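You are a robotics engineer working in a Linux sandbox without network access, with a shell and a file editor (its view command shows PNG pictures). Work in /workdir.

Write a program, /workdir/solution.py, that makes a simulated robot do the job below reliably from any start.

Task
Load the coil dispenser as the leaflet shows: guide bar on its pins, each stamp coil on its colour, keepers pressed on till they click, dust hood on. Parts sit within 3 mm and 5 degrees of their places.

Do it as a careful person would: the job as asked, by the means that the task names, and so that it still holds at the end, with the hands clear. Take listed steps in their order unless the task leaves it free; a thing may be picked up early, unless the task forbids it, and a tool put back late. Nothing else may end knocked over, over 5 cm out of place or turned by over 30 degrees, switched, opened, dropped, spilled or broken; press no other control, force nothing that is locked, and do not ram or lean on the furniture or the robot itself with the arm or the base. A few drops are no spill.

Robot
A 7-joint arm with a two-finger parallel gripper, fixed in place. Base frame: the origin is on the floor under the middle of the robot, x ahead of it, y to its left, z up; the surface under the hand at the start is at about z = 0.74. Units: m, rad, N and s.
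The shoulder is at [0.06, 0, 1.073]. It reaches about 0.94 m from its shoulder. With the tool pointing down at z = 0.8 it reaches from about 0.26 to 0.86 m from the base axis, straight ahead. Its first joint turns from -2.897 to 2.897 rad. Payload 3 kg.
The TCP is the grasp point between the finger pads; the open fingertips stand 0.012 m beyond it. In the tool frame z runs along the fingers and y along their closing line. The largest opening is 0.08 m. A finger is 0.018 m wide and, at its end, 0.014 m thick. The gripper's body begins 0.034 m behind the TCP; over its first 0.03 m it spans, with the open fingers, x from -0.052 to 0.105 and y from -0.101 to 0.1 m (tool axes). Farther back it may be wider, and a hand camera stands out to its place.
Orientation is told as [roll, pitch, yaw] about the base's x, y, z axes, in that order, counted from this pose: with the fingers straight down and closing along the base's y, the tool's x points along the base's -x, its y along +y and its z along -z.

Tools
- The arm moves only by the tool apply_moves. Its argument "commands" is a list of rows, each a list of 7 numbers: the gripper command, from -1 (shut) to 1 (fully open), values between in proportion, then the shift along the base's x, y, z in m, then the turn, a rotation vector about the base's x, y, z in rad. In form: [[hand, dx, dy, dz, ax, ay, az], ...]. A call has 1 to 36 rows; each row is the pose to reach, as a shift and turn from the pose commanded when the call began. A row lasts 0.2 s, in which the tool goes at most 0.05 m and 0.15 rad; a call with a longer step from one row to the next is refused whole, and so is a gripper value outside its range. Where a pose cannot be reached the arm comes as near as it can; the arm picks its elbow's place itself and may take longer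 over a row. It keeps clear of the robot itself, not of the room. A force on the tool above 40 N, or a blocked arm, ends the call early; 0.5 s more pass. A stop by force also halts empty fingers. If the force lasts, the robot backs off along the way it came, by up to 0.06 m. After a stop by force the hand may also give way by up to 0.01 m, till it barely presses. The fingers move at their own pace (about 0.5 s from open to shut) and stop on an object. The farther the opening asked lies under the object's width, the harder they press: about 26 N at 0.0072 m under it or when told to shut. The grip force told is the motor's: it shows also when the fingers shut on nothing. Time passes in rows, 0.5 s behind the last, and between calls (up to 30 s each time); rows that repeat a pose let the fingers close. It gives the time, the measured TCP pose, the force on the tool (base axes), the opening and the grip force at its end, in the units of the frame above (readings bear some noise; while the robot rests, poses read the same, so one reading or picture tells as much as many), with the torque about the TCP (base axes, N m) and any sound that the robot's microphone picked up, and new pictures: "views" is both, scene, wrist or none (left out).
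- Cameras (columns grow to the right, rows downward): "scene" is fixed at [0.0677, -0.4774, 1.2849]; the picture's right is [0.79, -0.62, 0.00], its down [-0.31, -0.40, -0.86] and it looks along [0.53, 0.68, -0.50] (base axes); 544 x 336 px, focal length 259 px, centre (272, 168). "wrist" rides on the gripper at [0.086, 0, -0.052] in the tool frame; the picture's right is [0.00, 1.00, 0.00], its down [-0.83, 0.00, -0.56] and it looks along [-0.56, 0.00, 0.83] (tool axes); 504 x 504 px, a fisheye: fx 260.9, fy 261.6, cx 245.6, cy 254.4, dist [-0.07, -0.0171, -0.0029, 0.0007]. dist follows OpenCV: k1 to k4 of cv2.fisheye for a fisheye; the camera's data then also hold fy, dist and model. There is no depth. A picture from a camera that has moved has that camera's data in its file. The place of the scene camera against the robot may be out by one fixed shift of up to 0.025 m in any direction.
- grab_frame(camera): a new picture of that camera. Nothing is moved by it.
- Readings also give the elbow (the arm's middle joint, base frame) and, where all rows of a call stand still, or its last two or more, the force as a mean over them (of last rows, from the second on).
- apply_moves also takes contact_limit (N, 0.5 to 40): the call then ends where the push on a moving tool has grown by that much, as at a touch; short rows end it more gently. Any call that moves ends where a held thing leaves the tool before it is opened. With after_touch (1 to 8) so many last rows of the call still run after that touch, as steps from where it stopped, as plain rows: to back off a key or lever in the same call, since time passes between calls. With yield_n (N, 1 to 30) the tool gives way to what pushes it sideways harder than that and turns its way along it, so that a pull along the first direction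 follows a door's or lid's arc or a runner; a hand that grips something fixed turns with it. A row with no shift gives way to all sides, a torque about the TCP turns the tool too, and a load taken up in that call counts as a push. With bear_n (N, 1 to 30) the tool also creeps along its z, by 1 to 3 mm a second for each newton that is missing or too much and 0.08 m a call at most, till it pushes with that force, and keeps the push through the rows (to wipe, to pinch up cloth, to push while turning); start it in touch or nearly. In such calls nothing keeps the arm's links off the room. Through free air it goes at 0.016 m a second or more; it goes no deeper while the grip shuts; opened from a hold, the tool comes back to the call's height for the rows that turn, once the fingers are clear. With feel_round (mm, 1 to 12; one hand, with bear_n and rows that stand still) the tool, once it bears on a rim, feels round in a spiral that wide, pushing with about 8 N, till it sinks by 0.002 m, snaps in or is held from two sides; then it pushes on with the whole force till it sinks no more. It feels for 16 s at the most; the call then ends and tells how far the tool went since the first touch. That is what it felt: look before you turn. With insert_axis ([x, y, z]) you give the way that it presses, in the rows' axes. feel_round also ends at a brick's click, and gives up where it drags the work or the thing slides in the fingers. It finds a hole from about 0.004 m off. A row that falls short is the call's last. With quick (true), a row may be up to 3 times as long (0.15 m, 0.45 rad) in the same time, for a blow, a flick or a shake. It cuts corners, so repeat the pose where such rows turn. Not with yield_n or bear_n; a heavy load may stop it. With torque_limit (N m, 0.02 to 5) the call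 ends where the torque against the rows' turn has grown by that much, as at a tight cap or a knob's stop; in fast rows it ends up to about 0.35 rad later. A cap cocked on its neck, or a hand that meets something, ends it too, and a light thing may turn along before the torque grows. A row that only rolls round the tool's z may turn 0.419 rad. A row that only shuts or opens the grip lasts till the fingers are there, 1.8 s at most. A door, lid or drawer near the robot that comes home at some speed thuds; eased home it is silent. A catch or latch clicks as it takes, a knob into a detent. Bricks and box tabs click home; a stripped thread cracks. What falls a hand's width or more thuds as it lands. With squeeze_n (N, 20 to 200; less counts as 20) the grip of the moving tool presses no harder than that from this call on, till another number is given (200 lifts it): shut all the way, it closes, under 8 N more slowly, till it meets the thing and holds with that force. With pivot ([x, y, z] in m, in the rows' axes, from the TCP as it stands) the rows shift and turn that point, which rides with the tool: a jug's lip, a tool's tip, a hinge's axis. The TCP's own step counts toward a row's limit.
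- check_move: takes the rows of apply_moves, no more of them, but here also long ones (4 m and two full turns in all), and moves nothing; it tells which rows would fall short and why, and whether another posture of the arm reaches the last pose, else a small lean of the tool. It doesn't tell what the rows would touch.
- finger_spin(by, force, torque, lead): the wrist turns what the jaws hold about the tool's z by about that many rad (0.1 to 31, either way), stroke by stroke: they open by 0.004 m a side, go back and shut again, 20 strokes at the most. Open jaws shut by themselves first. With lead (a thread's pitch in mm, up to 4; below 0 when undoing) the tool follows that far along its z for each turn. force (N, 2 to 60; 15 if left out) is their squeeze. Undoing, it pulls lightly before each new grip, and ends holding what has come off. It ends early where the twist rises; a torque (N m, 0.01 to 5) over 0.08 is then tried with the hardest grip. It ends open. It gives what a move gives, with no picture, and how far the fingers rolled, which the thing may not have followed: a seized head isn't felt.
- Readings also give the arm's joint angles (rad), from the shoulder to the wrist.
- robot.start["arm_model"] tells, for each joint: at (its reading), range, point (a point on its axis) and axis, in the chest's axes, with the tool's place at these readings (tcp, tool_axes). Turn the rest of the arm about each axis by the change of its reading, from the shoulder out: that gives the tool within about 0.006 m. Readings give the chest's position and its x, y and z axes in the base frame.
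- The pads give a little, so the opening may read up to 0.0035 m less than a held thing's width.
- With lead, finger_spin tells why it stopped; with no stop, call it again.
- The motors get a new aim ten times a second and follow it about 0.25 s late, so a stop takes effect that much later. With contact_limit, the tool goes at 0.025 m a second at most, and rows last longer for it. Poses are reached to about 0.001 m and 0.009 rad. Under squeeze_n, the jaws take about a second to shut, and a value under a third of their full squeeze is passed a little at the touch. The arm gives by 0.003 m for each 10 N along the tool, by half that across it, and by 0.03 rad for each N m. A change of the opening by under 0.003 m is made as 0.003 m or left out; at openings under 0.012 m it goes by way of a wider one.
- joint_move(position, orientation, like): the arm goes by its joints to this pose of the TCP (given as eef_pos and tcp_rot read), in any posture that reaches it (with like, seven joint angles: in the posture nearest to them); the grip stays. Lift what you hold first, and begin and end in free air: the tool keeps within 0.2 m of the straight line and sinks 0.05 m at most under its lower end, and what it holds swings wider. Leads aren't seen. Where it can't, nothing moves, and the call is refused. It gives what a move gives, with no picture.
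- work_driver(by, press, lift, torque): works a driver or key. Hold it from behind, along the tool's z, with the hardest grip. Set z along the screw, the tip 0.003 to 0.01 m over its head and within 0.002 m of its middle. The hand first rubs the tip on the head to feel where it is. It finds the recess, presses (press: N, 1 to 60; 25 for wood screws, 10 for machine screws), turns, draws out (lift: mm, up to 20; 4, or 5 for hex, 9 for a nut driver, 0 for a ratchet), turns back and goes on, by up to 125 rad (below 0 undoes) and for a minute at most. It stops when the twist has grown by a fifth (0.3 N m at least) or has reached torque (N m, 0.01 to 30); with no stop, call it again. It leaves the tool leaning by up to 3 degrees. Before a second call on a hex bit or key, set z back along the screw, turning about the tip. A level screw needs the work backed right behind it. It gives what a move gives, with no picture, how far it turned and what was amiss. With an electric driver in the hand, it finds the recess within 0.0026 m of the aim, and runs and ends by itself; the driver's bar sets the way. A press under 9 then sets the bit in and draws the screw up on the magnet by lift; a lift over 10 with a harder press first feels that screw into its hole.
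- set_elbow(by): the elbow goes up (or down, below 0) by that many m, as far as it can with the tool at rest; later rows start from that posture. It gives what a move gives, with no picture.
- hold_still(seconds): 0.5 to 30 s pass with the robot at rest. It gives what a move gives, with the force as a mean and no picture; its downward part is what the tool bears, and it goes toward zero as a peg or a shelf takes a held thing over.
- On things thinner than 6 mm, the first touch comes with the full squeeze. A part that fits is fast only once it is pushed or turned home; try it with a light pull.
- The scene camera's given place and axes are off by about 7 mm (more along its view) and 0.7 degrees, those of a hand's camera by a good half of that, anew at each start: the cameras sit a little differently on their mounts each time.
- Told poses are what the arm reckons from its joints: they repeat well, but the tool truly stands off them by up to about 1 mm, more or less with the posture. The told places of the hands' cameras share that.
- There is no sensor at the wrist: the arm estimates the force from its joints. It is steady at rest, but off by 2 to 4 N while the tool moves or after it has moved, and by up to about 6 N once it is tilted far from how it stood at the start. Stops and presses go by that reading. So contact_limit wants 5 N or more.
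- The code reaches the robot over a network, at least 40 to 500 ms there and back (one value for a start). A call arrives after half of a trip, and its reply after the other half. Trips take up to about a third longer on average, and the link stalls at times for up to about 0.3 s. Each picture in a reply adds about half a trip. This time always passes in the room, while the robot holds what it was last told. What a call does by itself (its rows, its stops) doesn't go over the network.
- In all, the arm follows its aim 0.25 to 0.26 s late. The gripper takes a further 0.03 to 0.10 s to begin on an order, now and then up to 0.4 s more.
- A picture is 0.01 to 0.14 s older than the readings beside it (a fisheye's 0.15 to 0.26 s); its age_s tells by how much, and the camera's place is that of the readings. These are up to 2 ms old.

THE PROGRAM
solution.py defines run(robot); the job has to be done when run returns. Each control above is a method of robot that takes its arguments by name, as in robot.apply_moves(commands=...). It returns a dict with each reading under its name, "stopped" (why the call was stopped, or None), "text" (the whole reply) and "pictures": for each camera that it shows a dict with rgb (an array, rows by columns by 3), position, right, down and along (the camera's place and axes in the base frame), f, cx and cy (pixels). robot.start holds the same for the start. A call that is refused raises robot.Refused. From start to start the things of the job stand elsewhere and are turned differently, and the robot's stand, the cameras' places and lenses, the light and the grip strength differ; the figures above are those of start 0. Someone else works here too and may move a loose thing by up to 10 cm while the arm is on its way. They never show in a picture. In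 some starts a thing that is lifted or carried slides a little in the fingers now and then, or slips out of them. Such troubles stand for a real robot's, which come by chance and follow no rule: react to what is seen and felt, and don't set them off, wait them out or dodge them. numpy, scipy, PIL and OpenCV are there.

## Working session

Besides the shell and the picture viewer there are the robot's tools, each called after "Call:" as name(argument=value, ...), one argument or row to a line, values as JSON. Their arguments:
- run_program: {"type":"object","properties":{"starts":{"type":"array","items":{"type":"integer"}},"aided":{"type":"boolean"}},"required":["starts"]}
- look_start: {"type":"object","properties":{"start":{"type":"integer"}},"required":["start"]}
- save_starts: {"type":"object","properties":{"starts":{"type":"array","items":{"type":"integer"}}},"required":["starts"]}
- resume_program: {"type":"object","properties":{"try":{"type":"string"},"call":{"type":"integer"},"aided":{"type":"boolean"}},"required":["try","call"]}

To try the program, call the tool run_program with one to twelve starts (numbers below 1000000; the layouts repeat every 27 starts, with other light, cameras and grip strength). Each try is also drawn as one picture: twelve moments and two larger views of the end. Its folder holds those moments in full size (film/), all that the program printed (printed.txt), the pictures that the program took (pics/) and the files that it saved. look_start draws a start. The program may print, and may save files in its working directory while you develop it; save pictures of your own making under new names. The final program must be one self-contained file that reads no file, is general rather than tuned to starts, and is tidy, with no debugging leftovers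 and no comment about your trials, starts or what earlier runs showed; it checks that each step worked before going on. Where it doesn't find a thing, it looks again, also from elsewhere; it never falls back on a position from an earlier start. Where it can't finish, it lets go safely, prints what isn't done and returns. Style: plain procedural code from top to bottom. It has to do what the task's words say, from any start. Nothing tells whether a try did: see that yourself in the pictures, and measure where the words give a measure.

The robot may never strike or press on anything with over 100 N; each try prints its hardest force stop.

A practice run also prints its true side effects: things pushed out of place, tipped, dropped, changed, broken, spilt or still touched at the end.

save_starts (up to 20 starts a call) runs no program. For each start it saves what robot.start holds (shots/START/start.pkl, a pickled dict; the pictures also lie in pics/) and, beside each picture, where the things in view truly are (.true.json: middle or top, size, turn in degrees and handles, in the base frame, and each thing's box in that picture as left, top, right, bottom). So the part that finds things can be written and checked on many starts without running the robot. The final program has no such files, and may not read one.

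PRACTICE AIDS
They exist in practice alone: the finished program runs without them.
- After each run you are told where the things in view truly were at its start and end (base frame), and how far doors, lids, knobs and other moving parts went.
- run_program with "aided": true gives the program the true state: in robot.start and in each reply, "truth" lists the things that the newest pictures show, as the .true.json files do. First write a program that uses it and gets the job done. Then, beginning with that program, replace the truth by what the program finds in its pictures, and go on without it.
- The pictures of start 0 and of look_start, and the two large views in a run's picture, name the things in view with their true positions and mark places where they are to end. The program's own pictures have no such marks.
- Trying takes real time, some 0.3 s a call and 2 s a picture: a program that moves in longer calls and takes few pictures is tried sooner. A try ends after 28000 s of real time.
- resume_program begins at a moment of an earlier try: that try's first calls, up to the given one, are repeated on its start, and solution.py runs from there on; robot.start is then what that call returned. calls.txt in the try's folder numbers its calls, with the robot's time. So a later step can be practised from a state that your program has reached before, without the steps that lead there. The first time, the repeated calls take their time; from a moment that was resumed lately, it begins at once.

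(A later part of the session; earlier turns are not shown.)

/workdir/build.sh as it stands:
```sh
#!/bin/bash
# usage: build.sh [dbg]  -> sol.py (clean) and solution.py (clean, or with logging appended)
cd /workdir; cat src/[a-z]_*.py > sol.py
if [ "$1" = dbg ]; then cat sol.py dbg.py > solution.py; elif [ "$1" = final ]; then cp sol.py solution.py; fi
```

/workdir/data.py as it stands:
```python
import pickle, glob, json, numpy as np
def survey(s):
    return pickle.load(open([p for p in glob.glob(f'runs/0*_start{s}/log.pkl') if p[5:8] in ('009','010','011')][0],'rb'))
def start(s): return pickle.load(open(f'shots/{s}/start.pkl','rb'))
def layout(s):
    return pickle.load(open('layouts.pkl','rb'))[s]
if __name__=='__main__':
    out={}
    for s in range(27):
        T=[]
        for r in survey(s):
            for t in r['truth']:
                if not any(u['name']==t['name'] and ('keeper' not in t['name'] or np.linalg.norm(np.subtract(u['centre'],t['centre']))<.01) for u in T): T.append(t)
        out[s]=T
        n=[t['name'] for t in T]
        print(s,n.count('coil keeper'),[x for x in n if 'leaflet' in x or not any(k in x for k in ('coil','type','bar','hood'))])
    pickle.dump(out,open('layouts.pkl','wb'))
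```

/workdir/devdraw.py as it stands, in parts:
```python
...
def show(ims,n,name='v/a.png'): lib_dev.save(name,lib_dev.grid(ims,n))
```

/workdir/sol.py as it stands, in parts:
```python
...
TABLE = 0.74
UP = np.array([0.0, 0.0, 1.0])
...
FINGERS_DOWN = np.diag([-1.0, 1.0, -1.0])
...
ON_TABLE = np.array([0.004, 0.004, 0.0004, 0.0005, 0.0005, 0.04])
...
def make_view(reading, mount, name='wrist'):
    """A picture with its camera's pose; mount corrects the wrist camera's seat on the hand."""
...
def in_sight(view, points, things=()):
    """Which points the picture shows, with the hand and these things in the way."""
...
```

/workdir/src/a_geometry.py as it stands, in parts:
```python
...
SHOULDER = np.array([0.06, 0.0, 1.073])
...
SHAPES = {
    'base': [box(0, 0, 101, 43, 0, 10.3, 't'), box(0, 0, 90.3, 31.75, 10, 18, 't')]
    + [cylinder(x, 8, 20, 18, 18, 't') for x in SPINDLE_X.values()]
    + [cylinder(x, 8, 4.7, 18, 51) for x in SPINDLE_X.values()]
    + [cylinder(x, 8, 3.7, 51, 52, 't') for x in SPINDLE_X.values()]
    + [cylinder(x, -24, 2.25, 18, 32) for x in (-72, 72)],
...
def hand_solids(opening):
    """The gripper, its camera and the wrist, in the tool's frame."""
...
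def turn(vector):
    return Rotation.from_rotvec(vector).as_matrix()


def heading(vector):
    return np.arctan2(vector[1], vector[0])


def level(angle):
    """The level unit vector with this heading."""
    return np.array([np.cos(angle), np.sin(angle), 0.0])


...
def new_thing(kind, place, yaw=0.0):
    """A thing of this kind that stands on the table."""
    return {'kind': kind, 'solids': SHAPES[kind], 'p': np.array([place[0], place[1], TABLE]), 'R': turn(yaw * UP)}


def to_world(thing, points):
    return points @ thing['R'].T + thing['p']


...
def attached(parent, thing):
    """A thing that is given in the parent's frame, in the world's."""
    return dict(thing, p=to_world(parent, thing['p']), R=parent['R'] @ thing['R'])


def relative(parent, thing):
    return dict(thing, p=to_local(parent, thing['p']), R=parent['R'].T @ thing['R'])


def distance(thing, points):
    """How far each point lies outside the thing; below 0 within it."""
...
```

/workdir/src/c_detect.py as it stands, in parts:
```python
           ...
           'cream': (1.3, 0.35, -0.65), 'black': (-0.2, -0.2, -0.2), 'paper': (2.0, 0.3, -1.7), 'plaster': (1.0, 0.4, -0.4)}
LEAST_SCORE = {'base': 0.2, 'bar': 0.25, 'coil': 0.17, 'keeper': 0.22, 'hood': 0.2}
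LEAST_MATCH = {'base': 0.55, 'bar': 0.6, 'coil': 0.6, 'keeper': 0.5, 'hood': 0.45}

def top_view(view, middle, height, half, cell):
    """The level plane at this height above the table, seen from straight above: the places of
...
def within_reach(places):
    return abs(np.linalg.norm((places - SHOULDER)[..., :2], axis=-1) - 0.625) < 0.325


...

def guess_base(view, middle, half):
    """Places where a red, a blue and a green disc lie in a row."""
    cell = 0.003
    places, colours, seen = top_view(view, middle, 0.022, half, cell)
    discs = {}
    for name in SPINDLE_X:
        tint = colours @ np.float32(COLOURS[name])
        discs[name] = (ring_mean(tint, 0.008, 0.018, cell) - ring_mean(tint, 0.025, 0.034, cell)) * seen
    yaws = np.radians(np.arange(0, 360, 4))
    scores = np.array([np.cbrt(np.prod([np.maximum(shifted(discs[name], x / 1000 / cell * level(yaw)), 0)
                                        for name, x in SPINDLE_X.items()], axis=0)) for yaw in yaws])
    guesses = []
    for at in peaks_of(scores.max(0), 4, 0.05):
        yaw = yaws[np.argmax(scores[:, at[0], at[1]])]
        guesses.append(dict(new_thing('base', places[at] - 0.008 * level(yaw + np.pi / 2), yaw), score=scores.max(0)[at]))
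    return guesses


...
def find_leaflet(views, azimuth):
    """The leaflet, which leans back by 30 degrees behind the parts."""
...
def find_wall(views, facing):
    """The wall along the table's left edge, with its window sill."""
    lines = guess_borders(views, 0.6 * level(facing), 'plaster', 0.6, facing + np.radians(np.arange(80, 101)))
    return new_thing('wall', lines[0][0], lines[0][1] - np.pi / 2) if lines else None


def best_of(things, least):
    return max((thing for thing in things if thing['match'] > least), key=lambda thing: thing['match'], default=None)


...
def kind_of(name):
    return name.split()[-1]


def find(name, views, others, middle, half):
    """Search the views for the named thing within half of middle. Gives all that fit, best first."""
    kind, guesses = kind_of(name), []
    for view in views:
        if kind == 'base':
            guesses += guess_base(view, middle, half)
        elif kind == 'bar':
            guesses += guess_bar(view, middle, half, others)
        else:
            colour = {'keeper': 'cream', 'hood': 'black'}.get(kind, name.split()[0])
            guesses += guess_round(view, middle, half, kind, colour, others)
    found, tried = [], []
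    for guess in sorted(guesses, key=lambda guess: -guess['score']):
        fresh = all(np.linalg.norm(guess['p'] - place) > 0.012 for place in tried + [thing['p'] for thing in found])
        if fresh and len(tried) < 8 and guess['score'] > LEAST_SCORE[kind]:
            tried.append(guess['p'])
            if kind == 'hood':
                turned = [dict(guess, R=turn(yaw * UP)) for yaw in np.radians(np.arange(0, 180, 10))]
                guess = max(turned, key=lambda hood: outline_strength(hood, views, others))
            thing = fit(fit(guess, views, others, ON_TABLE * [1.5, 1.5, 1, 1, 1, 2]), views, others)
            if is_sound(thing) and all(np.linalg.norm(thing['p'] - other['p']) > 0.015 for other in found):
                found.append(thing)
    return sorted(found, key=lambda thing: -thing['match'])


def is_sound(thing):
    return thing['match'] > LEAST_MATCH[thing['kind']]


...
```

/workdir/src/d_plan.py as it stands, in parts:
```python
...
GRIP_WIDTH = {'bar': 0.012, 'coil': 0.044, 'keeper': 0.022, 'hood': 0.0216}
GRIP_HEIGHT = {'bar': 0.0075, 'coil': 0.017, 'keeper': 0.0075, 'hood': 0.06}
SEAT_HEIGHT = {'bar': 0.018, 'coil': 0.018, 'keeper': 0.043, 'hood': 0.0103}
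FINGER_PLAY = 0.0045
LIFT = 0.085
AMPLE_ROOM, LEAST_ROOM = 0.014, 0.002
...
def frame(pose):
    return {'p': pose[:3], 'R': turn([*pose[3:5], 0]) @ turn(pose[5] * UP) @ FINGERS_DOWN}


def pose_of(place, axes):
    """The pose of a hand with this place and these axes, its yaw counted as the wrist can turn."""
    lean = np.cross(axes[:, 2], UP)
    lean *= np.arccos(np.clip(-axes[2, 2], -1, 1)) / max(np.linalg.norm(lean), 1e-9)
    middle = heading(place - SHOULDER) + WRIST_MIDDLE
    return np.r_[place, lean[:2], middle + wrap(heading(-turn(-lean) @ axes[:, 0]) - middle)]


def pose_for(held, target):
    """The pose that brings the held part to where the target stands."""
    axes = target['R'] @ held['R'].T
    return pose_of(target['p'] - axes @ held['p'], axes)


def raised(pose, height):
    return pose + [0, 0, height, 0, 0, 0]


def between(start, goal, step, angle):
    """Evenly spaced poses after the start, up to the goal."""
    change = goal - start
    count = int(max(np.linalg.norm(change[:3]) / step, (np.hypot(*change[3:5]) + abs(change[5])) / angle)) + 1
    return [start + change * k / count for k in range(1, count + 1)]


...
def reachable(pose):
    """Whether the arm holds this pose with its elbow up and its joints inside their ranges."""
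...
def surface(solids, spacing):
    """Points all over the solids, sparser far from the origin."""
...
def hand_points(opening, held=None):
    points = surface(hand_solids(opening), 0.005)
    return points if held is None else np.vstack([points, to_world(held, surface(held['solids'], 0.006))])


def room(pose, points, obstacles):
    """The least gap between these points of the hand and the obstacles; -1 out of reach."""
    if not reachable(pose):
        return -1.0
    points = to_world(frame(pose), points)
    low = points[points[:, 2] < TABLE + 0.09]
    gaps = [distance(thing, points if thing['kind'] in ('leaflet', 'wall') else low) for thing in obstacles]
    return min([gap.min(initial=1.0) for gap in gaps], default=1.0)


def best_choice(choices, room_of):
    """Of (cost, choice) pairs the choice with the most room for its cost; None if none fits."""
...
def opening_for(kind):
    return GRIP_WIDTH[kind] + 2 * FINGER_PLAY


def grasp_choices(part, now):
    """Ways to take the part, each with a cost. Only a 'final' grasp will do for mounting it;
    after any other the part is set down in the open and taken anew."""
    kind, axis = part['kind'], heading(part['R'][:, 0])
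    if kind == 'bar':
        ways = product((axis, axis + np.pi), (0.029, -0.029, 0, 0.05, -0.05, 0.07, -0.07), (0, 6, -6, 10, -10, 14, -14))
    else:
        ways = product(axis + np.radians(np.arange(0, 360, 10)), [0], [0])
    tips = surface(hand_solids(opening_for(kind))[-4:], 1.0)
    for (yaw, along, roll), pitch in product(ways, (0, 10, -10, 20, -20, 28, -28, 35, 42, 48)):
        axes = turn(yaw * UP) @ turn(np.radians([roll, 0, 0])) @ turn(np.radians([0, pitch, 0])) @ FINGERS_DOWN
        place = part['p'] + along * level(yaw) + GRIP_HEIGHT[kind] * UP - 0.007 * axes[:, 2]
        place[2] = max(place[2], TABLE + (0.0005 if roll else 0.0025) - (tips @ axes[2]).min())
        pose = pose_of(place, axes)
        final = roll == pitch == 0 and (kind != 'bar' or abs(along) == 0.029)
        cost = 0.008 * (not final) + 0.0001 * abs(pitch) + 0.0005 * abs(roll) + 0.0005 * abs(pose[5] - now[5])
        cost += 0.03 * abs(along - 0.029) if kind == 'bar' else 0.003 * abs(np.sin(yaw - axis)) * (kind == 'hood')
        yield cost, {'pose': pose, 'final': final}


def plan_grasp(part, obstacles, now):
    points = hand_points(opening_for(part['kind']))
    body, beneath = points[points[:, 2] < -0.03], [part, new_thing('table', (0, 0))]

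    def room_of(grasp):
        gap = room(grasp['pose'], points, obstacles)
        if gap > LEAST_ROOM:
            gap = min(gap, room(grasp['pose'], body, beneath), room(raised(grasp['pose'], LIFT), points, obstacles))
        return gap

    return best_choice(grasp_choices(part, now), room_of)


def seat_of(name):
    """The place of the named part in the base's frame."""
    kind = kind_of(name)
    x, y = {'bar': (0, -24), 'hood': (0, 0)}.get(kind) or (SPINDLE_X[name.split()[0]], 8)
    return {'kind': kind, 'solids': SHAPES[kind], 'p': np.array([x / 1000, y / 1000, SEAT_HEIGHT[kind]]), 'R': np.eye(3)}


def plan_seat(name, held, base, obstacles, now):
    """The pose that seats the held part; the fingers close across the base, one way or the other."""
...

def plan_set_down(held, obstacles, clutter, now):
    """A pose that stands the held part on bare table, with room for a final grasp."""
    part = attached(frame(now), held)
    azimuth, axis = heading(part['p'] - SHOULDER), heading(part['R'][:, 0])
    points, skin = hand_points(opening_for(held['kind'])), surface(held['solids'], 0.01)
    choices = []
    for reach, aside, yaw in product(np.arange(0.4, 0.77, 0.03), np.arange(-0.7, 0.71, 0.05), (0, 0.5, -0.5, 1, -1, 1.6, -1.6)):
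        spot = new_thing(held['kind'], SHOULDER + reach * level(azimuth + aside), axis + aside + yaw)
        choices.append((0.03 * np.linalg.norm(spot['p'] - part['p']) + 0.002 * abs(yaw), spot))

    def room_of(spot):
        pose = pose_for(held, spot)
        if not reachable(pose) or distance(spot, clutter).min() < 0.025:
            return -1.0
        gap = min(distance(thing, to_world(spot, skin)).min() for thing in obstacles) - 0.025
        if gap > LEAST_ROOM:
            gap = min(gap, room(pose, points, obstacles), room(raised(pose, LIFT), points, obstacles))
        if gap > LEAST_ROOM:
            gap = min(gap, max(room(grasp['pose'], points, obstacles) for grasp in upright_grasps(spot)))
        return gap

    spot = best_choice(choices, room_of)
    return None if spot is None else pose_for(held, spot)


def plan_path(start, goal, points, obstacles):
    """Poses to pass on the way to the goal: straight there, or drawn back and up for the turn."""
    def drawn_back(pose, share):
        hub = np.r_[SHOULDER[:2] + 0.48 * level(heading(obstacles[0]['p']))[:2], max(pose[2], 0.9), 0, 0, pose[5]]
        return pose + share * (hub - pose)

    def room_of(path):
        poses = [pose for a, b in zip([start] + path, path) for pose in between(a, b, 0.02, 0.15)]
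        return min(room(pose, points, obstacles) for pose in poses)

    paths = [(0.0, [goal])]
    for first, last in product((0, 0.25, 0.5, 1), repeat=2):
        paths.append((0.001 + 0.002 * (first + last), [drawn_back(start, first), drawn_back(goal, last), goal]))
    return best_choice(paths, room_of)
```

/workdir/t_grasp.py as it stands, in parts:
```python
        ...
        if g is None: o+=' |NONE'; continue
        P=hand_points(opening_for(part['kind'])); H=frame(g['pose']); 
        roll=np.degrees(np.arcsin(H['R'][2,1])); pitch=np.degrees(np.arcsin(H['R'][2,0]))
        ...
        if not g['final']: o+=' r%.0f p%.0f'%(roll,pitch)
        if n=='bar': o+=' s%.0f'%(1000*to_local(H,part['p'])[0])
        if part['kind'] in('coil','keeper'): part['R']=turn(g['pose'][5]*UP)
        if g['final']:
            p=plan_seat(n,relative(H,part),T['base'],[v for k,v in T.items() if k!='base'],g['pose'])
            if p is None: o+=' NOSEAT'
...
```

View /workdir/v/a.png

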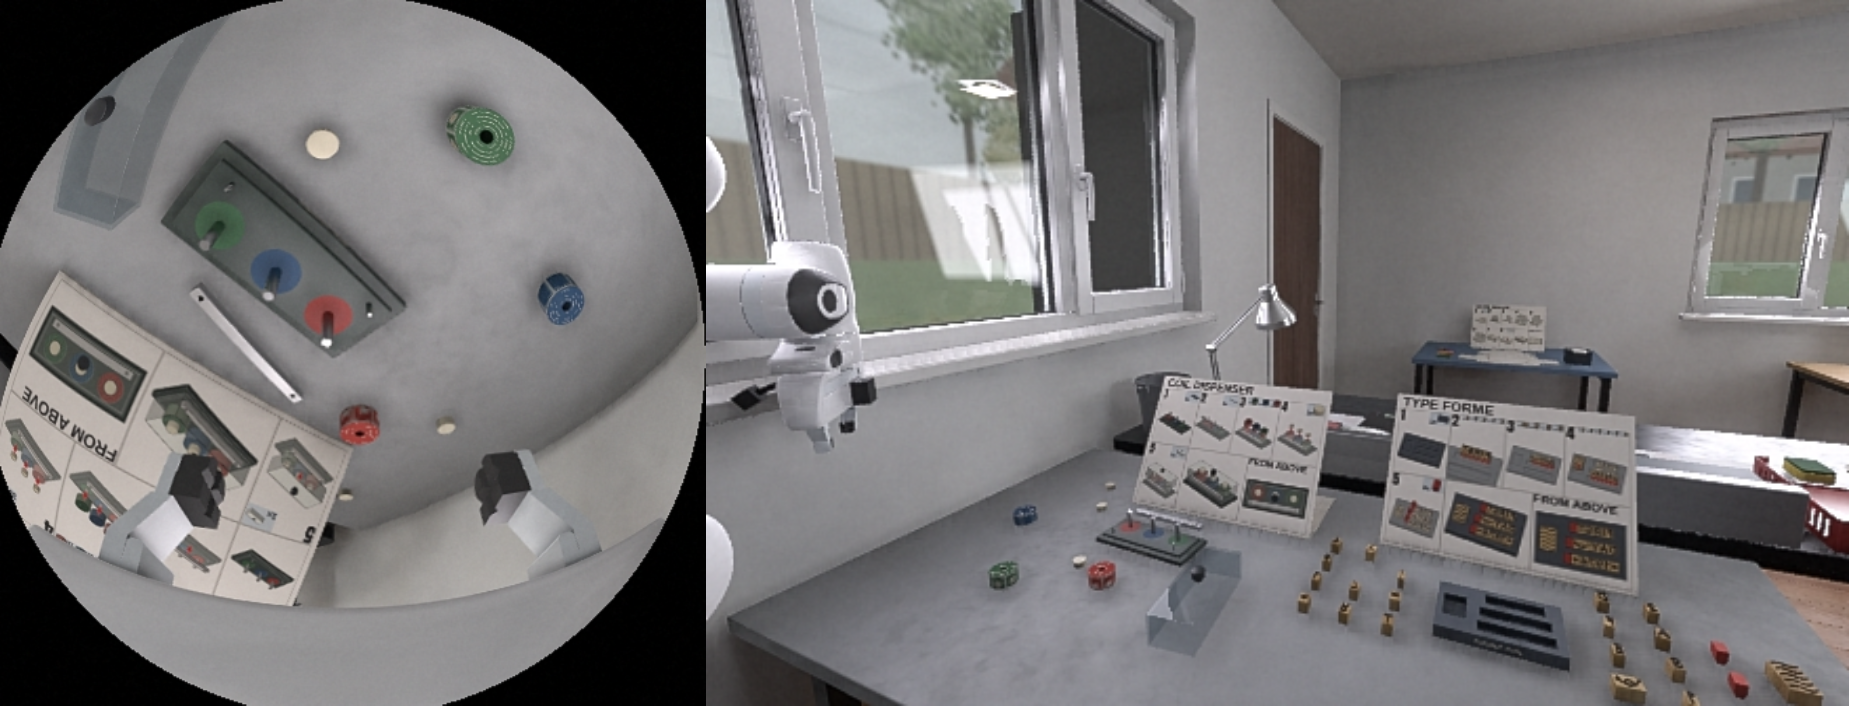

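```bash
cd /workdir && python3 - <<'EOF'
p='src/d_plan.py'; s=open(p).read()
a=s.index('def grasp_choices'); b=s.index('def seat_of')
s=s[:a]+'''def grasp_choices(part, now):
    """Ways to take the part, each with a cost. To keep off a neighbour the hand may pitch, roll,
    or stand aside with the fingers wide, which then draw the part in. Only a final grasp will do
    for mounting it; after any other the part is set down in the open and taken anew."""
    kind, axis, snug = part['kind'], heading(part['R'][:, 0]), opening_for(part['kind'])
    stances = [(snug, 0, 0)] + [(opening, side, 0) for opening in (0.04, 0.06, 0.08) for side in (-1, 1) if opening > snug]
    if kind == 'bar':
        stances += [(opening, side, side * 0.0065 / (opening + 0.014)) for opening in (snug, 0.04, 0.06, 0.08) for side in (-1, 1)]
        ways = list(product((axis, axis + np.pi), (0, 0.12, -0.12), (0.029, -0.029, 0, 0.05, -0.05, 0.071, -0.071), (0, 10, -10, 20, -20)))
    else:
        ways = list(product(axis + np.radians(np.arange(0, 360, 10)), [0], [0], (0, 10, -10, 20, -20, 28, -28, 35, 42, 48)))
    for opening, side, roll in stances:
        tips, aside = surface(hand_solids(opening)[-4:], 1.0), side * (opening - snug) / 2
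        for yaw, skew, along, pitch in ways:
            pitched = turn([0, np.radians(pitch), 0]) @ FINGERS_DOWN
            axes = turn((yaw + skew) * UP) @ turn([roll, 0, 0]) @ pitched
            contact = part['p'] + along * level(yaw) + GRIP_HEIGHT[kind] * UP
            place = contact - 0.007 * axes[:, 2] - aside * level(yaw + skew + np.pi / 2)
            place[2] = max(place[2], TABLE + (0.0005 if roll else 0.0025) - (tips @ axes[2]).min())
            foot = [-along, 0, TABLE - place[2]] + 0.007 * pitched[:, 2] * [1, 0, 0]
            held = dict(part, p=foot @ pitched, R=pitched.T @ turn((axis - yaw) * UP * (kind == 'hood')))
            final = roll == pitch == 0 and (kind != 'bar' or abs(along) == 0.029)
            pose = pose_of(place, axes)
            cost = 0.007 * (not final) + 0.0001 * abs(pitch) + 0.02 * abs(roll) + 0.01 * abs(skew) + 0.15 * abs(aside)
            cost += 0.02 * abs(along - 0.029) if kind == 'bar' else 0.003 * abs(np.sin(yaw - axis)) * (kind == 'hood')
            yield cost + 0.0005 * abs(pose[5] - now[5]), {'pose': pose, 'opening': opening, 'held': held, 'final': final}


def plan_grasp(part, obstacles, now, final_only=False):
    hands, skin, beneath = {}, surface(part['solids'], 0.01), [part, new_thing('table', (0, 0))]

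    def room_of(grasp):
        if grasp['opening'] not in hands:
            hands[grasp['opening']] = hand_points(grasp['opening'])
        pose, points = grasp['pose'], hands[grasp['opening']]
        gap = room(pose, points, obstacles)
        if gap > LEAST_ROOM:
            gap = min(gap, room(pose, points[points[:, 2] < -0.03], beneath), room(raised(pose, LIFT), points, obstacles),
                      room(pose, to_world(grasp['held'], skin), obstacles) + 0.008)
        return gap

    return best_choice([pair for pair in grasp_choices(part, now) if pair[1]['final'] or not final_only], room_of)


'''+s[b:]
open(p,'w').write(s)
p='t_grasp.py'; s=open(p).read()
s=s.replace("P=hand_points(opening_for(part['kind']))","P=hand_points(g['opening'])")
s=s.replace("        if n=='bar': o+=","        if g['opening']>opening_for(part['kind']): o+=' w%.0f'%(1000*g['opening'])\n        if n=='bar': o+=")
s=s.replace("        if part['kind'] in('coil','keeper'): part['R']=turn(g['pose'][5]*UP)\n","        assert np.linalg.norm(attached(H,g['held'])['p']-part['p'])<(0.001 if g['opening']==opening_for(part['kind']) and n!='bar' else 0.05)\n").replace("relative(H,part)","g['held']")
open(p,'w').write(s)
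EOF
./build.sh; OMP_NUM_THREADS=1 python3 t_grasp.py
```

```text
 0 |40 s29 |47 |17 |14 |49 |40 |25 w80 |80 4.7s
 1 |30 s29 |35 r-0 p-10 |14 |55 |16 |27 |24 |99 5.3s
 2 |30 s29 |24 |43 |39 |20 |18 w60 |44 |99 5.0s
 3 |2 r11 p10 s68 |34 |13 w60 |55 |14 |19 w60 |38 w40 |69 23.6s
 4 |23 s29 |43 |16 r0 p35 |60 |17 w60 |17 |83 |99 3.5s
 5 |19 w60 s29 |52 |58 |51 |26 |33 |55 r0 p-20 |99 3.8s
 6 |2 r5 p10 w60 s26 |10 w80 |23 r0 p35 |55 |17 |55 |32 |86 19.4s
 7 |4 r0 p10 s68 |29 |95 |58 |NONE |15 |47 |75 16.0s
 8 |14 w80 s29 |24 |34 |13 r0 p28 w80 |32 |57 |82 |74 5.9s
 9 |20 s29 |49 |20 |14 |34 r-0 p35 |74 |16 |57 4.7s
10 |12 w80 s29 |32 |55 |63 |43 |23 |58 |99 4.8s
11 |3 r0 p0 s50 |24 w80 |40 |49 |23 r-0 p35 |28 |34 |99 12.7s
12 |16 s-29 |17 |25 |20 |14 w60 |32 |17 |99 4.2s
13 |13 r-4 p10 w80 s67 |15 |39 |90 |19 |22 |18 w80 |92 10.9s
14 |5 r11 p-0 s70 |82 |39 |46 |9 |15 w60 |69 |66 13.4s
15 |14 w40 s29 |23 r0 p-10 |29 |39 |60 |41 r-0 p20 |53 |91 3.4s
16 |NONE |23 |60 |71 |21 |16 r-0 p42 w80 |15 |99 13.3s
17 |19 w80 s29 |22 |15 w80 |48 |45 |26 |28 |99 5.0s
18 |9 w60 s29 |38 |28 |55 |33 |26 |24 |92 5.0s
19 |4 w80 s29 |14 |36 |21 |28 r0 p-20 |36 |32 r0 p-20 |99 11.8s
20 |12 s-29 |55 |25 r0 p-20 |43 |67 |29 |54 |72 5.3s
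21 |14 s29 |46 |57 |20 w60 |20 |15 |16 |99 3.9s
22 |14 s29 |34 |15 |18 |31 |15 |19 |99 3.6s
23 |22 w60 s29 |20 |31 |49 |36 |26 |26 |99 3.8s
24 |17 s29 |35 |64 |42 |7 w80 |57 |19 |91 5.1s
25 |15 w80 s29 |30 |52 |9 w80 |15 |17 w80 |22 |99 5.9s
26 |16 w60 s-29 |33 |41 |24 |23 |80 |18 |99 4.0s
```

```bash
cd /workdir && ls runs/008_start0/pics | head -5 && head -c 900 runs/008_start0/texts.txt && grep -n -i -B1 -A1 "snap" runs/008_start0/texts.txt | head -12 && head -5 runs/008_start0/calls.txt | cut -c1-200
python3 - <<'EOF'
p='src/a_geometry.py'; s=open(p).read()
s=s.replace("return Rotation.from_rotvec(vector).as_matrix()","return cv2.Rodrigues(np.array(vector, float))[0]")
open(p,'w').write(s)

p='src/d_plan.py'; s=open(p).read()
a=s.index('def plan_set_down')
s=s[:a]+'''def plan_set_down(held, obstacles, clutter, now):
    """A pose that stands the held part on bare table, well away from everything else."""
    part = attached(frame(now), held)
    azimuth, axis = heading(part['p'] - SHOULDER), heading(part['R'][:, 0])
    points, skin = hand_points(opening_for(held['kind'])), surface(held['solids'], 0.01)
    spots = []
    for reach, aside, yaw in product(np.arange(0.38, 0.76, 0.03), np.arange(-0.7, 0.71, 0.05), (0, 0.6, -0.6, 1.5, -1.5)):
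        spot = new_thing(held['kind'], SHOULDER + reach * level(azimuth + aside), axis + aside + yaw)
        spots.append((0.02 * np.linalg.norm(spot['p'] - part['p']) + 0.002 * abs(yaw), spot))

    def room_of(spot):
        pose = pose_for(held, spot)
        if not reachable(pose) or distance(spot, clutter).min(initial=1.0) < 0.02:
            return -1.0
        gap = min(distance(thing, to_world(spot, skin)).min() - (0.08 if thing['kind'] in FIXED else 0.025) for thing in obstacles)
        return gap if gap < LEAST_ROOM else min(gap, room(pose, points, obstacles), room(raised(pose, LIFT), points, obstacles))

    spot = best_choice(spots, room_of)
    return None if spot is None else pose_for(held, spot)


def plan_path(start, goal, points, obstacles, azimuth):
    """Poses to pass on the way to the goal: straight there, or drawn back and up for the turn."""
    def drawn_back(pose, share):
        hub = np.r_[0.52 * level(azimuth)[:2], max(pose[2], 0.9), 0, 0, pose[5]]
        return pose + share * (hub - pose)

    def room_of(path):
        poses = [pose for a, b in zip([start] + path, path) for pose in between(a, b, 0.02, 0.15)]
        return min([room(pose, points, obstacles) for pose in poses if np.linalg.norm(pose - start) > 0.01], default=1.0)

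    paths = [(0.0, [goal])]
    for first, last in product((0, 0.25, 0.5, 1), repeat=2):
        paths.append((0.001 + 0.002 * (first + last), [drawn_back(start, first), drawn_back(goal, last), goal]))
    return best_choice(paths, room_of)


def lookout(azimuth, reach, height, yaw, pitch=-0.2):
    """A pose to look at the table from."""
    axes = turn((azimuth + yaw) * UP) @ turn([0, pitch, 0]) @ FINGERS_DOWN
    return pose_of(reach * level(azimuth) + height * UP, axes)


'''
s=s.replace("thing['kind'] in ('leaflet', 'wall')","thing['kind'] in FIXED").replace("FINGER_PLAY = 0.0045","FIXED = ('leaflet', 'wall')\nFINGER_PLAY = 0.0045")
s=s.replace("def plan_grasp(part, obstacles, now, final_only=False):","def plan_grasp(part, obstacles, now):").replace("best_choice([pair for pair in grasp_choices(part, now) if pair[1]['final'] or not final_only], room_of)","best_choice(grasp_choices(part, now), room_of)")
open(p,'w').write(s)

p='src/c_detect.py'; s=open(p).read()
s=s.replace("'bar': 0.25, 'coil': 0.17, 'keeper': 0.22, 'hood': 0.2}","'bar': 0.42, 'coil': 0.15, 'keeper': 0.22, 'hood': 0.2}")
s=s.replace("LEAST_MATCH = {'base': 0.55, 'bar': 0.6, 'coil': 0.6, 'keeper': 0.5, 'hood': 0.45}","LEAST_MATCH = {'base': 0.55, 'bar': 0.65, 'coil': 0.6, 'keeper': 0.55, 'hood': 0.5}")
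s=s.replace('''def guess_base(view, middle, half):
    """Places where a red, a blue and a green disc lie in a row."""
    cell = 0.003
    places, colours, seen = top_view(view, middle, 0.022, half, cell)''','''def guess_base(view, middle, half, height=0.022):
    """Places where a red, a blue and a green disc lie in a row at this height."""
    cell = 0.003
    places, colours, seen = top_view(view, middle, height, half, cell)''')
s=s.replace('''def find(name, views, others, middle, half):
    """Search the views for the named thing within half of middle. Gives all that fit, best first."""''','''def find(name, views, others, middle, half, mounted=()):
    """Search the views for the named thing within half of middle; the base may have mounted solids
    on it. Gives all that fit, best first."""''')
s=s.replace('''            guesses += guess_base(view, middle, half)
''','''            for height in (0.022, 0.04) if mounted else (0.022,):
                guesses += [dict(base, solids=[*base['solids'], *mounted]) for base in guess_base(view, middle, half, height)]
''')
s=s.replace('''def best_of(things, least):''','''def find_clutter(views, middle):
    """Places on the table that no view shows bare."""
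    bare = False
    for view in views:
        places, colours, seen = top_view(view, middle, 0, 0.5, 0.005)
        colours = np.clip(45 * colours, 0, 255)
        marks = abs(colours - cv2.medianBlur(colours.astype(np.uint8), 31)).max(2)
        bare = bare | ((marks < 7) & (seen > 0.5))
    return places[~bare & within_reach(places)]


def best_of(things, least):''')
open(p,'w').write(s)
EOF
cat > src/e_move.py <<'EOF'
# ---------------------------------------------------------------- moving
# job holds what is known: the last reading and pose, the things by name, the part in the hand.
# A step that goes wrong raises RuntimeError.

def note(job, reading):
    axes = Rotation.from_euler('xyz', reading['tcp_rot']).as_matrix() @ FINGERS_DOWN
    job.update(reading=reading, pose=pose_of(np.array(reading['eef_pos']), axes))
    job['clicked'] = job['clicked'] or 'snap' in str(reading.get('heard'))


def send(job, poses, **options):
    """Run the poses as one call. Gives whether it ran to its end."""
    now = frame(job['pose'])
    rows = [[job['opening'] / 0.04 - 1, *(pose[:3] - now['p']), *Rotation.from_matrix(frame(pose)['R'] @ now['R'].T).as_rotvec()]
            for pose in poses]
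    note(job, job['robot'].apply_moves(commands=np.array(rows).tolist(), **options))
    if job['held'] and job['reading']['width'] < GRIP_WIDTH[job['held']['kind']] / 2:
        job['held'] = None
        raise RuntimeError('it slipped out of the fingers')
    return not job['reading']['stopped']


def go(job, goal, step=0.04, **options):
    """Move straight to the goal. Gives whether nothing stopped the hand."""
    poses = between(job['pose'], goal, step, 0.13)
    for _ in range(len(poses) // 20 + 1):
        if not send(job, poses[:20], **options):
            return False
        if len(poses) <= 20:
            break
        poses = between(job['pose'], goal, step, 0.13)
    return True


def settle(job, goal):
    """Work off the last bit of error."""
    for _ in range(3):
        if misfit(job['pose'], goal) > 0.0005:
            go(job, goal)


def misfit(pose, other):
    """How far two poses are apart, with a turn counted at the ends of the parts."""
    return np.linalg.norm((pose - other) * [1, 1, 1, 0.06, 0.06, 0.06])


def travel(job, goal):
    points = hand_points(max(job['opening'], job['reading']['width']), job['held'])
    path = plan_path(job['pose'], goal, points, things_but(job), job['azimuth'])
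    if path is None:
        raise RuntimeError('there is no free way for the hand')
    for pose in path:
        if misfit(job['pose'], pose) > 0.0005 and not go(job, pose):
            raise RuntimeError('the hand was stopped on its way')


def rise(job):
    """Go straight up till the hand and its load are above all the parts."""
    lowest = to_world(frame(job['pose']), hand_points(job['reading']['width'], job['held']))[:, 2].min()
    if lowest < TABLE + LIFT - 0.005 and not go(job, raised(job['pose'], TABLE + LIFT - lowest), step=0.025):
        raise RuntimeError('the hand was stopped on its way up')


def lower(job, goal, force=8):
    """Go down gently, a little past the goal unless something is touched first. Gives how far
    above the goal the hand is then."""
    go(job, raised(goal, -0.0015), step=0.005, contact_limit=force)
    return job['pose'][2] - goal[2]


def set_fingers(job, opening):
    job['opening'] = opening
    send(job, [job['pose']])


def let_go(job):
    """Open just enough and lift the hand away. Gives the part as it was left."""
    part, job['held'] = in_hand(job)[0], None
    set_fingers(job, opening_for(part['kind']))
    rise(job)
    return part


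def look(job):
    send(job, [job['pose']], views='wrist')
    return make_view(job['reading'], job['mount'])


def things_but(job, name=None):
    return [thing for other, thing in job['things'].items() if other != name]


def in_hand(job):
    return [attached(frame(job['pose']), job['held'])] if job['held'] else []


EOF
cat > src/f_job.py <<'EOF'
# ---------------------------------------------------------------- getting to know the table

PARTS = ['bar', 'red coil', 'blue coil', 'green coil', 'red keeper', 'blue keeper', 'green keeper', 'hood']
SURVEY = [(0, 0.6, 0.96, -0.9, -0.15), (0, 0.6, 0.96, 0, -0.15), (0, 0.6, 0.96, 0.9, -0.15),
          (0, 0.48, 1.0, 0.7, -0.3), (0, 0.48, 1.0, -0.7, -0.3)]


def find_base(job):
    """Find the base in the first pictures, or else by turning the hand where it stands."""
    start = job['pose']
    views = [make_view(job['reading'], job['mount'], name) for name in ('wrist', 'scene')]
    for yaw in (0, 0.7, 1.4, -0.7, -1.4, None):
        for view in views:
            base = best_of(find('base', [view], [], (0.45, 0), 0.7), 0.68)
            if base:
                job['things']['base'], job['azimuth'] = base, heading(base['p'])
                return
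        if yaw is None:
            raise RuntimeError('the base is not to be seen')
        go(job, np.r_[lookout(heading(start), 0.36, start[2], 0)[:3], job['pose'][3:]])
        go(job, lookout(heading(start), 0.36, start[2], yaw, -0.3))
        views = [look(job)]


def calibrate(job):
    """Look at the base from several sides to learn how the camera sits on the hand."""
    go(job, np.r_[lookout(job['azimuth'], 0.42, job['pose'][2], 0)[:3], job['pose'][3:]])
    go(job, lookout(job['azimuth'], 0.48, 1.0, 0))
    base, views = job['things']['base'], []
    for back, height, yaw in 4 * [(0.08, 0.9, 0), (0, 0.88, -1.3), (0.05, 0.85, -1.3), (0, 0.85, 0), (0, 0.85, 1.3), (0.07, 0.88, 1.3)]:
        if not go(job, lookout(heading(base['p']), min(np.hypot(*base['p'][:2]), 0.76) - back, height, yaw, 0)):
            raise RuntimeError('the hand was stopped on its way')
        views = views[-5:] + [look(job)]
        before, base = base, max(guess_base(views[-1], base['p'], 0.2), key=lambda guess: guess['score'], default=base)
        if np.linalg.norm(base['p'] - before['p']) > 0.025:
            views = views[-1:]
        if len(views) == 6:
            for _ in range(2):
                base = fit(base, views, mount=job['mount'])
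            if base['match'] > 0.68:
                job['things']['base'], job['azimuth'] = base, heading(base['p'])
                return views
    raise RuntimeError('the base does not look as the leaflet shows it')


def look_from(job, stands):
    """Views from those of the stands that the hand can get to."""
    views = []
    for aside, *stand in stands:
        pose = lookout(job['azimuth'] + aside, *stand)
        if room(pose, hand_points(0.08, job['held']), things_but(job)) > AMPLE_ROOM:
            travel(job, pose)
            views.append(look(job))
    return views


def search(job, name, views, middle, half):
    """Note the named thing's place if the views show it. Gives whether they do."""
    found = find(name, views, things_but(job, name) + in_hand(job), middle, half, job['mounted'])
    if found:
        job['things'][name] = found[0]
    return bool(found)


def survey(job):
    """Find the leaflet, the wall, the parts and the bare table."""
    above = calibrate(job)
    views, things, middle = look_from(job, SURVEY), job['things'], 0.62 * level(job['azimuth'])
    things['leaflet'] = find_leaflet(views, job['azimuth'])
    if not things.pop('leaflet', None) is not None and False:
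        pass
    leaflet = find_leaflet(views, job['azimuth'])
    if leaflet is None:
        views += look_from(job, [(0, 0.55, 1.05, yaw, -0.4) for yaw in (-0.5, 0, 0.5)])
        leaflet = find_leaflet(views[-3:], job['azimuth'])
    if leaflet is None:
        raise RuntimeError('the leaflet is not to be seen')
    things['leaflet'] = leaflet
    wall = find_wall(views, heading(leaflet['R'][:, 0]))
    if wall:
        things['wall'] = wall
    for name in sorted(PARTS, key=lambda name: ['coil', 'hood', 'keeper', 'bar'].index(kind_of(name))):
        if not search(job, name, views, middle, 0.5):
            search(job, name, above, things['base']['p'], 0.3)
    job['clutter'] = find_clutter(views, middle)
    for name in PARTS:
        if name not in things:
            locate(job, name)


def locate(job, name):
    """Look for a thing from one place after another, beginning where the hand is."""
    aside, reach = heading(job['pose']) - job['azimuth'], np.clip(np.hypot(*job['pose'][:2]) - 0.05, 0.42, 0.7)
    for aside, reach in [(aside, reach), (0.3, 0.68), (0, 0.7), (-0.3, 0.68), (0, 0.55), (0.45, 0.5), (-0.45, 0.5), (0, 0.4)]:
        views = look_from(job, [(aside, reach, 0.94, yaw) for yaw in (0.8, 0, -0.8)])
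        if views and search(job, name, views, (reach + 0.05) * level(job['azimuth'] + aside), 0.35):
            return
    raise RuntimeError(f'the {name} is not to be seen')


def track(job, name, view):
    """Bring a thing's place up to date. Gives whether the view shows it."""
    thing = job['things'][name]
    seen = fit(thing, [view], things_but(job, name) + in_hand(job))
    if is_sound(seen):
        job['things'][name] = seen
    return is_sound(seen) or search(job, name, [view], thing['p'], 0.18)


# ---------------------------------------------------------------- handling the parts

# How far a part may have slid in the fingers, along and about its own axes.
IN_HAND = {'bar': np.array([0.003, 0.0004, 0.002, 0.02, 0.03, 0.008]),
           'coil': np.array([0.002, 0.0004, 0.002, 0.005, 0.04, 0.001]),
           'keeper': np.array([0.002, 0.0004, 0.001, 0.005, 0.03, 0.001]),
           'hood': np.array([0.002, 0.002, 0.002, 0.03, 0.03, 0.03])}
ENTRY_HEIGHT = {'bar': 0.038, 'coil': 0.058, 'keeper': 0.058, 'hood': 0.062}


def hover(job, name):
    """Bring the open hand over the part, and see that it and its neighbours still lie as thought.
    Gives the grasp."""
    things, steady = job['things'], False
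    for _ in range(6):
        if name not in things:
            locate(job, name)
        grasp = plan_grasp(things[name], things_but(job, name), job['pose'])
        if grasp is None:
            raise RuntimeError('the hand has no room to take it')
        job['opening'] = grasp['opening']
        travel(job, raised(grasp['pose'], LIFT))
        if steady:
            return grasp
        view, before = look(job), dict(things)
        if not track(job, name, view):
            del things[name]
            continue
        for other, thing in before.items():
            near = distance(thing, grasp['pose'][:3]) < 0.16 and in_sight(view, thing['p'][None])[0]
            if near and other != name and thing['kind'] not in FIXED:
                track(job, other, view)
        steady = all(np.linalg.norm(things[other]['p'] - thing['p']) < 0.008 for other, thing in before.items())
    raise RuntimeError('it is not where it seemed to be')


def pick_up(job, name):
    """Take the part and lift it. Gives whether the grasp will do for mounting it."""
    grasp = hover(job, name)
    settle(job, raised(grasp['pose'], LIFT))
    go(job, grasp['pose'], step=0.005, contact_limit=9)
    if job['pose'][2] - grasp['pose'][2] > 0.003:
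        raise RuntimeError('the hand met something on its way down')
    set_fingers(job, 0)
    if abs(job['reading']['width'] + 0.001 - GRIP_WIDTH[kind_of(name)]) > 0.003:
        set_fingers(job, grasp['opening'])
        raise RuntimeError('the fingers did not close on it properly')
    job['held'] = grasp['held']
    del job['things'][name]
    rise(job)
    return grasp['final']


def track_held(job, view):
    """Bring the held part's place in the hand up to date."""
    seen = fit(in_hand(job)[0], [view], spread=IN_HAND[job['held']['kind']])
    if seen['match'] < 0.4:
        raise RuntimeError('it has shifted in the fingers')
    job['held'] = relative(frame(job['pose']), seen)


def set_down(job, name):
    """Stand the held part on a free spot of the table."""
    pose = plan_set_down(job['held'], things_but(job), job['clutter'], job['pose'])
    if pose is None:
        raise RuntimeError('there is no free spot to set it down')
    travel(job, raised(pose, LIFT))
    lower(job, pose)
    part = let_go(job)
    job['things'][name] = new_thing(part['kind'], part['p'], heading(part['R'][:, 0]))


def line_up(job, name):
    """Bring the held part just over its seat, by eye. Gives the pose that seats it."""
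    kind, seat = kind_of(name), None
    high = height = LIFT - SEAT_HEIGHT[kind]
    low = ENTRY_HEIGHT[kind] - SEAT_HEIGHT[kind]
    for _ in range(7):
        before, seat = seat, plan_seat(name, job['held'], job['things']['base'], things_but(job, 'base'), job['pose'])
        if seat is None:
            raise RuntimeError('the hand has no room at the base')
        change = np.inf if before is None else misfit(seat, before)
        if height == low and change < 0.002:
            settle(job, raised(seat, low))
            return seat
        height = low if change < 0.008 else high
        if height == high:
            rise(job)
        travel(job, raised(seat, height))
        view = look(job)
        track_held(job, view)
        if not track(job, 'base', view):
            rise(job)
            locate(job, 'base')
    raise RuntimeError('it could not be lined up with its seat')


def press_home(job):
    """Press the held keeper on, harder by steps, till it clicks."""
    for force in (16, 23, 30):
        if not job['clicked']:
            send(job, [job['pose']] * 8, bear_n=force)
            go(job, raised(job['pose'], 0.0002 * force))
    if not job['clicked']:
        raise RuntimeError('it did not click')


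def mount(job, name):
    """Put the held part on its seat, let go and see that it sits there."""
    for _ in range(3):
        seat = line_up(job, name)
        job['clicked'] = False
        if lower(job, seat) < 0.004:
            break
        rise(job)
    else:
        raise RuntimeError('it does not go down onto its seat')
    if kind_of(name) == 'keeper':
        press_home(job)
    let_go(job)
    if not is_seated(job, name):
        raise RuntimeError('it does not sit in its place')
    place = seat_of(name)
    job['mounted'] += [dict(solid, middle=solid['middle'] + place['p'], edges='') for solid in place['solids']]
    job['things']['base']['solids'] = SHAPES['base'] + job['mounted']


def is_seated(job, name):
    view, base = look(job), job['things']['base']
    place = attached(base, seat_of(name))
    seen = fit(place, [view], [base], np.array([0.002, 0.002, 0.001, 0.01, 0.01, 0.02]))
    return seen['match'] > 0.4 and np.linalg.norm(seen['p'] - place['p']) < 0.003


def load(job, name):
    """Fetch the part and mount it, beginning anew after a setback."""
    for _ in range(8):
        try:
            rise(job)
            if job['held']:
                set_down(job, name)
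            if pick_up(job, name):
                mount(job, name)
                return
        except RuntimeError as setback:
            print(f'{name}: {setback}')
    raise RuntimeError(f'the {name} could not be mounted')


def run(robot):
    job = {'robot': robot, 'opening': 0.08, 'held': None, 'clicked': False,
           'mount': np.zeros(6), 'things': {}, 'mounted': []}
    note(job, robot.start)
    undone = list(PARTS)
    try:
        find_base(job)
        survey(job)
        while undone:
            load(job, undone[0])
            undone.pop(0)
    except (RuntimeError, robot.Refused) as trouble:
        print(f'Stopped: {trouble}.')
    print('Not mounted: ' + ', '.join(undone) if undone else 'The dispenser is loaded.')
EOF
python3 - <<'EOF'
p='/workdir/src/f_job.py'; s=open(p).read()
s=s.replace("""    things['leaflet'] = find_leaflet(views, job['azimuth'])
    if not things.pop('leaflet', None) is not None and False:
        pass
""","")
open(p,'w').write(s)
EOF
cat > dbg.py <<'EOF'


# ================================================================ development logging
import pickle as _pickle, time as _time, traceback as _tb
_L = {'f': None, 'depth': 0, 'pics': [], 'n': 0, 'job': None, 'fits': []}
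np.set_printoptions(precision=1, suppress=True, linewidth=200)
def _log(text):
    if _L['f'] is None: _L['f'] = open('log.txt', 'w')
    _L['f'].write('  ' * _L['depth'] + text + '\n'); _L['f'].flush()
def _ps(p): return '[%.1f %.1f %.1f | %.1f %.1f %.1f]' % (*(1000 * p[:3]), *np.degrees(p[3:]))
def _ts(t): return '%s (%.1f %.1f %.1f) yaw %.1f m%.2f n%d s%.2f' % (t['kind'], *(1000 * t['p']), np.degrees(heading(t['R'][:, 0])), t.get('match', 0), t.get('points', 0), t.get('score', 0))
_note = note
def note(job, reading):
    _note(job, reading); _L['job'] = job
    if reading.get('pictures'):
        _L['pics'].append({**{k: v for k, v in reading.items() if k != 'pictures'}, 'call': _L['n'], 'mount': job['mount'].copy(), 'held': job['held'],
                           'things': {k: dict(v) for k, v in job['things'].items()},
                           'pictures': {k: {a: b for a, b in v.items() if a != 'rgb'} for k, v in reading['pictures'].items()}})
_send = send
def send(job, poses, **options):
    _L['n'] += 1
    try: return _send(job, poses, **options)
    finally:
        r = job['reading']
        _log('#%d t%.0f %d rows %s -> %s err %.1f F%s w%.1f %s %s %s%s' % (_L['n'], r.get('clock', 0), len(poses), options or '', _ps(job['pose']), 1000 * misfit(job['pose'], poses[-1]),
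             np.array(r['contact_force']), 1000 * r['width'], r['stopped'] or '', r.get('heard') or '', 'SHORT ' * ('out of reach' in r['text']), ' pic%d' % (len(_L['pics']) - 1) if 'views' in options else ''))
_fit = fit
def fit(thing, views, others=(), spread=ON_TABLE, mount=None):
    out = _fit(thing, views, others, spread, mount)
    if not _L.get('quiet'):
        d = relative(thing, out)
        _log('fit %s d%s r%s %s' % (_ts(out), 1000 * d['p'], np.degrees(Rotation.from_matrix(d['R']).as_rotvec()), '' if mount is None else 1000 * mount))
    return out
def _wrap(name, quiet=False, show=None):
    inner = globals()[name]
    def outer(*a, **k):
        t0 = _time.process_time(); label = name + ' ' + ' '.join(x for x in a if isinstance(x, str))
        if not quiet: _log(label)
        was = _L.get('quiet'); _L['quiet'] = was or quiet; _L['depth'] += 1
        try: out = inner(*a, **k)
        except Exception as e:
            _log('!! %r' % e); raise
        finally: _L['depth'] -= 1; _L['quiet'] = was
        if show: _log('%s: %s (%.1fs)' % (label, 'None' if out is None else show(out, *a), _time.process_time() - t0))
        return out
    globals()[name] = outer
for _n in ('find_base', 'calibrate', 'survey', 'locate', 'pick_up', 'set_down', 'line_up', 'press_home', 'mount', 'is_seated', 'load', 'track_held', 'shove'):
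    if _n in globals(): _wrap(_n)
_wrap('find', True, lambda o, *a: '; '.join(_ts(t) for t in o))
_wrap('find_leaflet', True, lambda o, *a: _ts(o)); _wrap('find_wall', True, lambda o, *a: _ts(o))
_wrap('plan_grasp', True, lambda g, part, obs, *a: '%s w%.0f final %s gap %.1f' % (_ps(g['pose']), 1000 * g['opening'], g['final'], 1000 * room(g['pose'], hand_points(g['opening']), obs)))
_wrap('plan_set_down', True, lambda o, *a: _ps(o)); _wrap('plan_seat', True, lambda o, *a: _ps(o))
_run = run
def run(robot):
    t0 = _time.time()
    try: _run(robot)
    except Exception: print(_tb.format_exc()[-900:])
    _pickle.dump({'pics': _L['pics'], 'clutter': _L['job'].get('clutter')}, open('log.pkl', 'wb'))
    print('calls %d pics %d real %.0fs cpu %.0fs' % (_L['n'], len(_L['pics']), _time.time() - t0, _time.process_time()))
EOF
./build.sh dbg && python3 -c "import solution"
```

```text
000_scene.json
000_scene.png
000_wrist.json
000_wrist.png
001_wrist.json
bar down
clock: 16.9
eef_pos: [0.5616, -0.0061, 0.7722]
tcp_rot: [0.0, -0.002, 1.426]
contact_force: [-0.1, -0.3, 3.5]
torque: [-0.12, 0.17, -0.05]
width: 0.0112
gripper_force: 26.1
joint angles: [-0.269, 0.48, 0.213, 2.351, -0.295, 0.335, -1.227]
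elbow: [0.274, -0.0409, 1.316]
joints allow a turn about the tool's z of: [4.189, -2.967]
chest position: [-0.0001, -0.0, 1.0728]
chest axes: [[1.0, 0.0, 0.0001], [0.0, 1.0, 0.0], [-0.0001, 0.0, 1.0]]

red down
clock: 33.3
eef_pos: [0.5976, 0.019, 0.7816]
tcp_rot: [0.0, 0.002, 1.427]
contact_force: [-1.3, 0.5, 3.0]
torque: [0.0, 0.01, 0.02]
width: 0.0432
gripper_force: 26.0
joint angles: [-0.239, 0.52, 0.243, 2.231, -0.3, 0.419, -1.18]
elbow: [0.2849, -0.034, 1.3072]
joints allow a turn about the tool's z of: [4.189, -2.967]
chest position: [-0.0001, -0.0, 1.0728]
chest axes: [[1.0, 0.0, 0.0001], [0.0, 1.0, 0.0], [-0.0001, 0.0, 1.0]]

blue down102-chest axes: [[1.0, 0.0, 0.0004], [0.0, 1.0, 0.0], [-0.0004, 0.0, 1.0]]
103:heard: snap
104-
--
180-chest axes: [[1.0, 0.0, 0.0003], [0.0, 1.0, 0.0], [-0.0003, 0.0, 1.0]]
181:heard: snap
182-stops so far: 1, the hardest at 40 N
1 2.1 s apply_moves
2 3.1 s apply_moves
3 4.9 s apply_moves
4 6.1 s apply_moves
5 7.6 s apply_moves
```

Call:
run_program(
  starts=[0],
)

```text
start 0: the program ran to its end; ended at 281 s after 170 calls; force stops 0; side effects: none; picture: runs/014_start0/film.png
truly, at the start (base frame, m): coil dispenser base middle [0.581, -0.037, 0.766], turned -98.0 degrees; guide bar middle [0.491, 0.135, 0.745], turned -14.0 degrees; dust hood middle [0.528, -0.229, 0.774], turned 161.0 degrees; red stamp coil middle [0.73, 0.271, 0.752], turned 146.0 degrees; blue stamp coil middle [0.681, -0.061, 0.752], turned 15.0 degrees; green stamp coil middle [0.777, 0.032, 0.752], turned -135.0 degrees; coil keeper middle [0.6, 0.27, 0.746], turned -58.0 degrees; coil keeper middle [0.712, 0.1, 0.746], turned 112.0 degrees
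truly, at the end (base frame, m): coil dispenser base middle [0.581, -0.037, 0.766], turned -98.0 degrees; guide bar middle [0.558, -0.033, 0.763], turned -98.0 degrees; dust hood middle [0.581, -0.036, 0.786], turned 82.0 degrees; red stamp coil middle [0.598, 0.019, 0.771], turned 127.0 degrees; blue stamp coil middle [0.589, -0.039, 0.771], turned -33.0 degrees; green stamp coil middle [0.581, -0.096, 0.771], turned 156.0 degrees; coil keeper middle [0.589, -0.038, 0.789], turned -76.0 degrees; coil keeper middle [0.598, 0.019, 0.789], turned 114.0 degrees; coil keeper middle [0.581, -0.095, 0.789], turned 108.0 degrees; dispenser leaflet middle [0.93, -0.04, 0.873], turned -91.0 degrees; star type middle [0.605, -0.38, 0.752], turned -86.0 degrees; letter l type middle [0.665, -0.38, 0.752], turned 88.0 degrees; figure nine type middle [0.725, -0.38, 0.752], turned -85.0 degrees; figure four type middle [0.785, -0.38, 0.752], turned -95.0 degrees; letter r type middle [0.605, -0.445, 0.752], turned 88.0 degrees; figure seven type middle [0.665, -0.445, 0.752], turned 90.0 degrees
The dispenser is loaded.
calls 170 pics 44 real 226s cpu 72s
```

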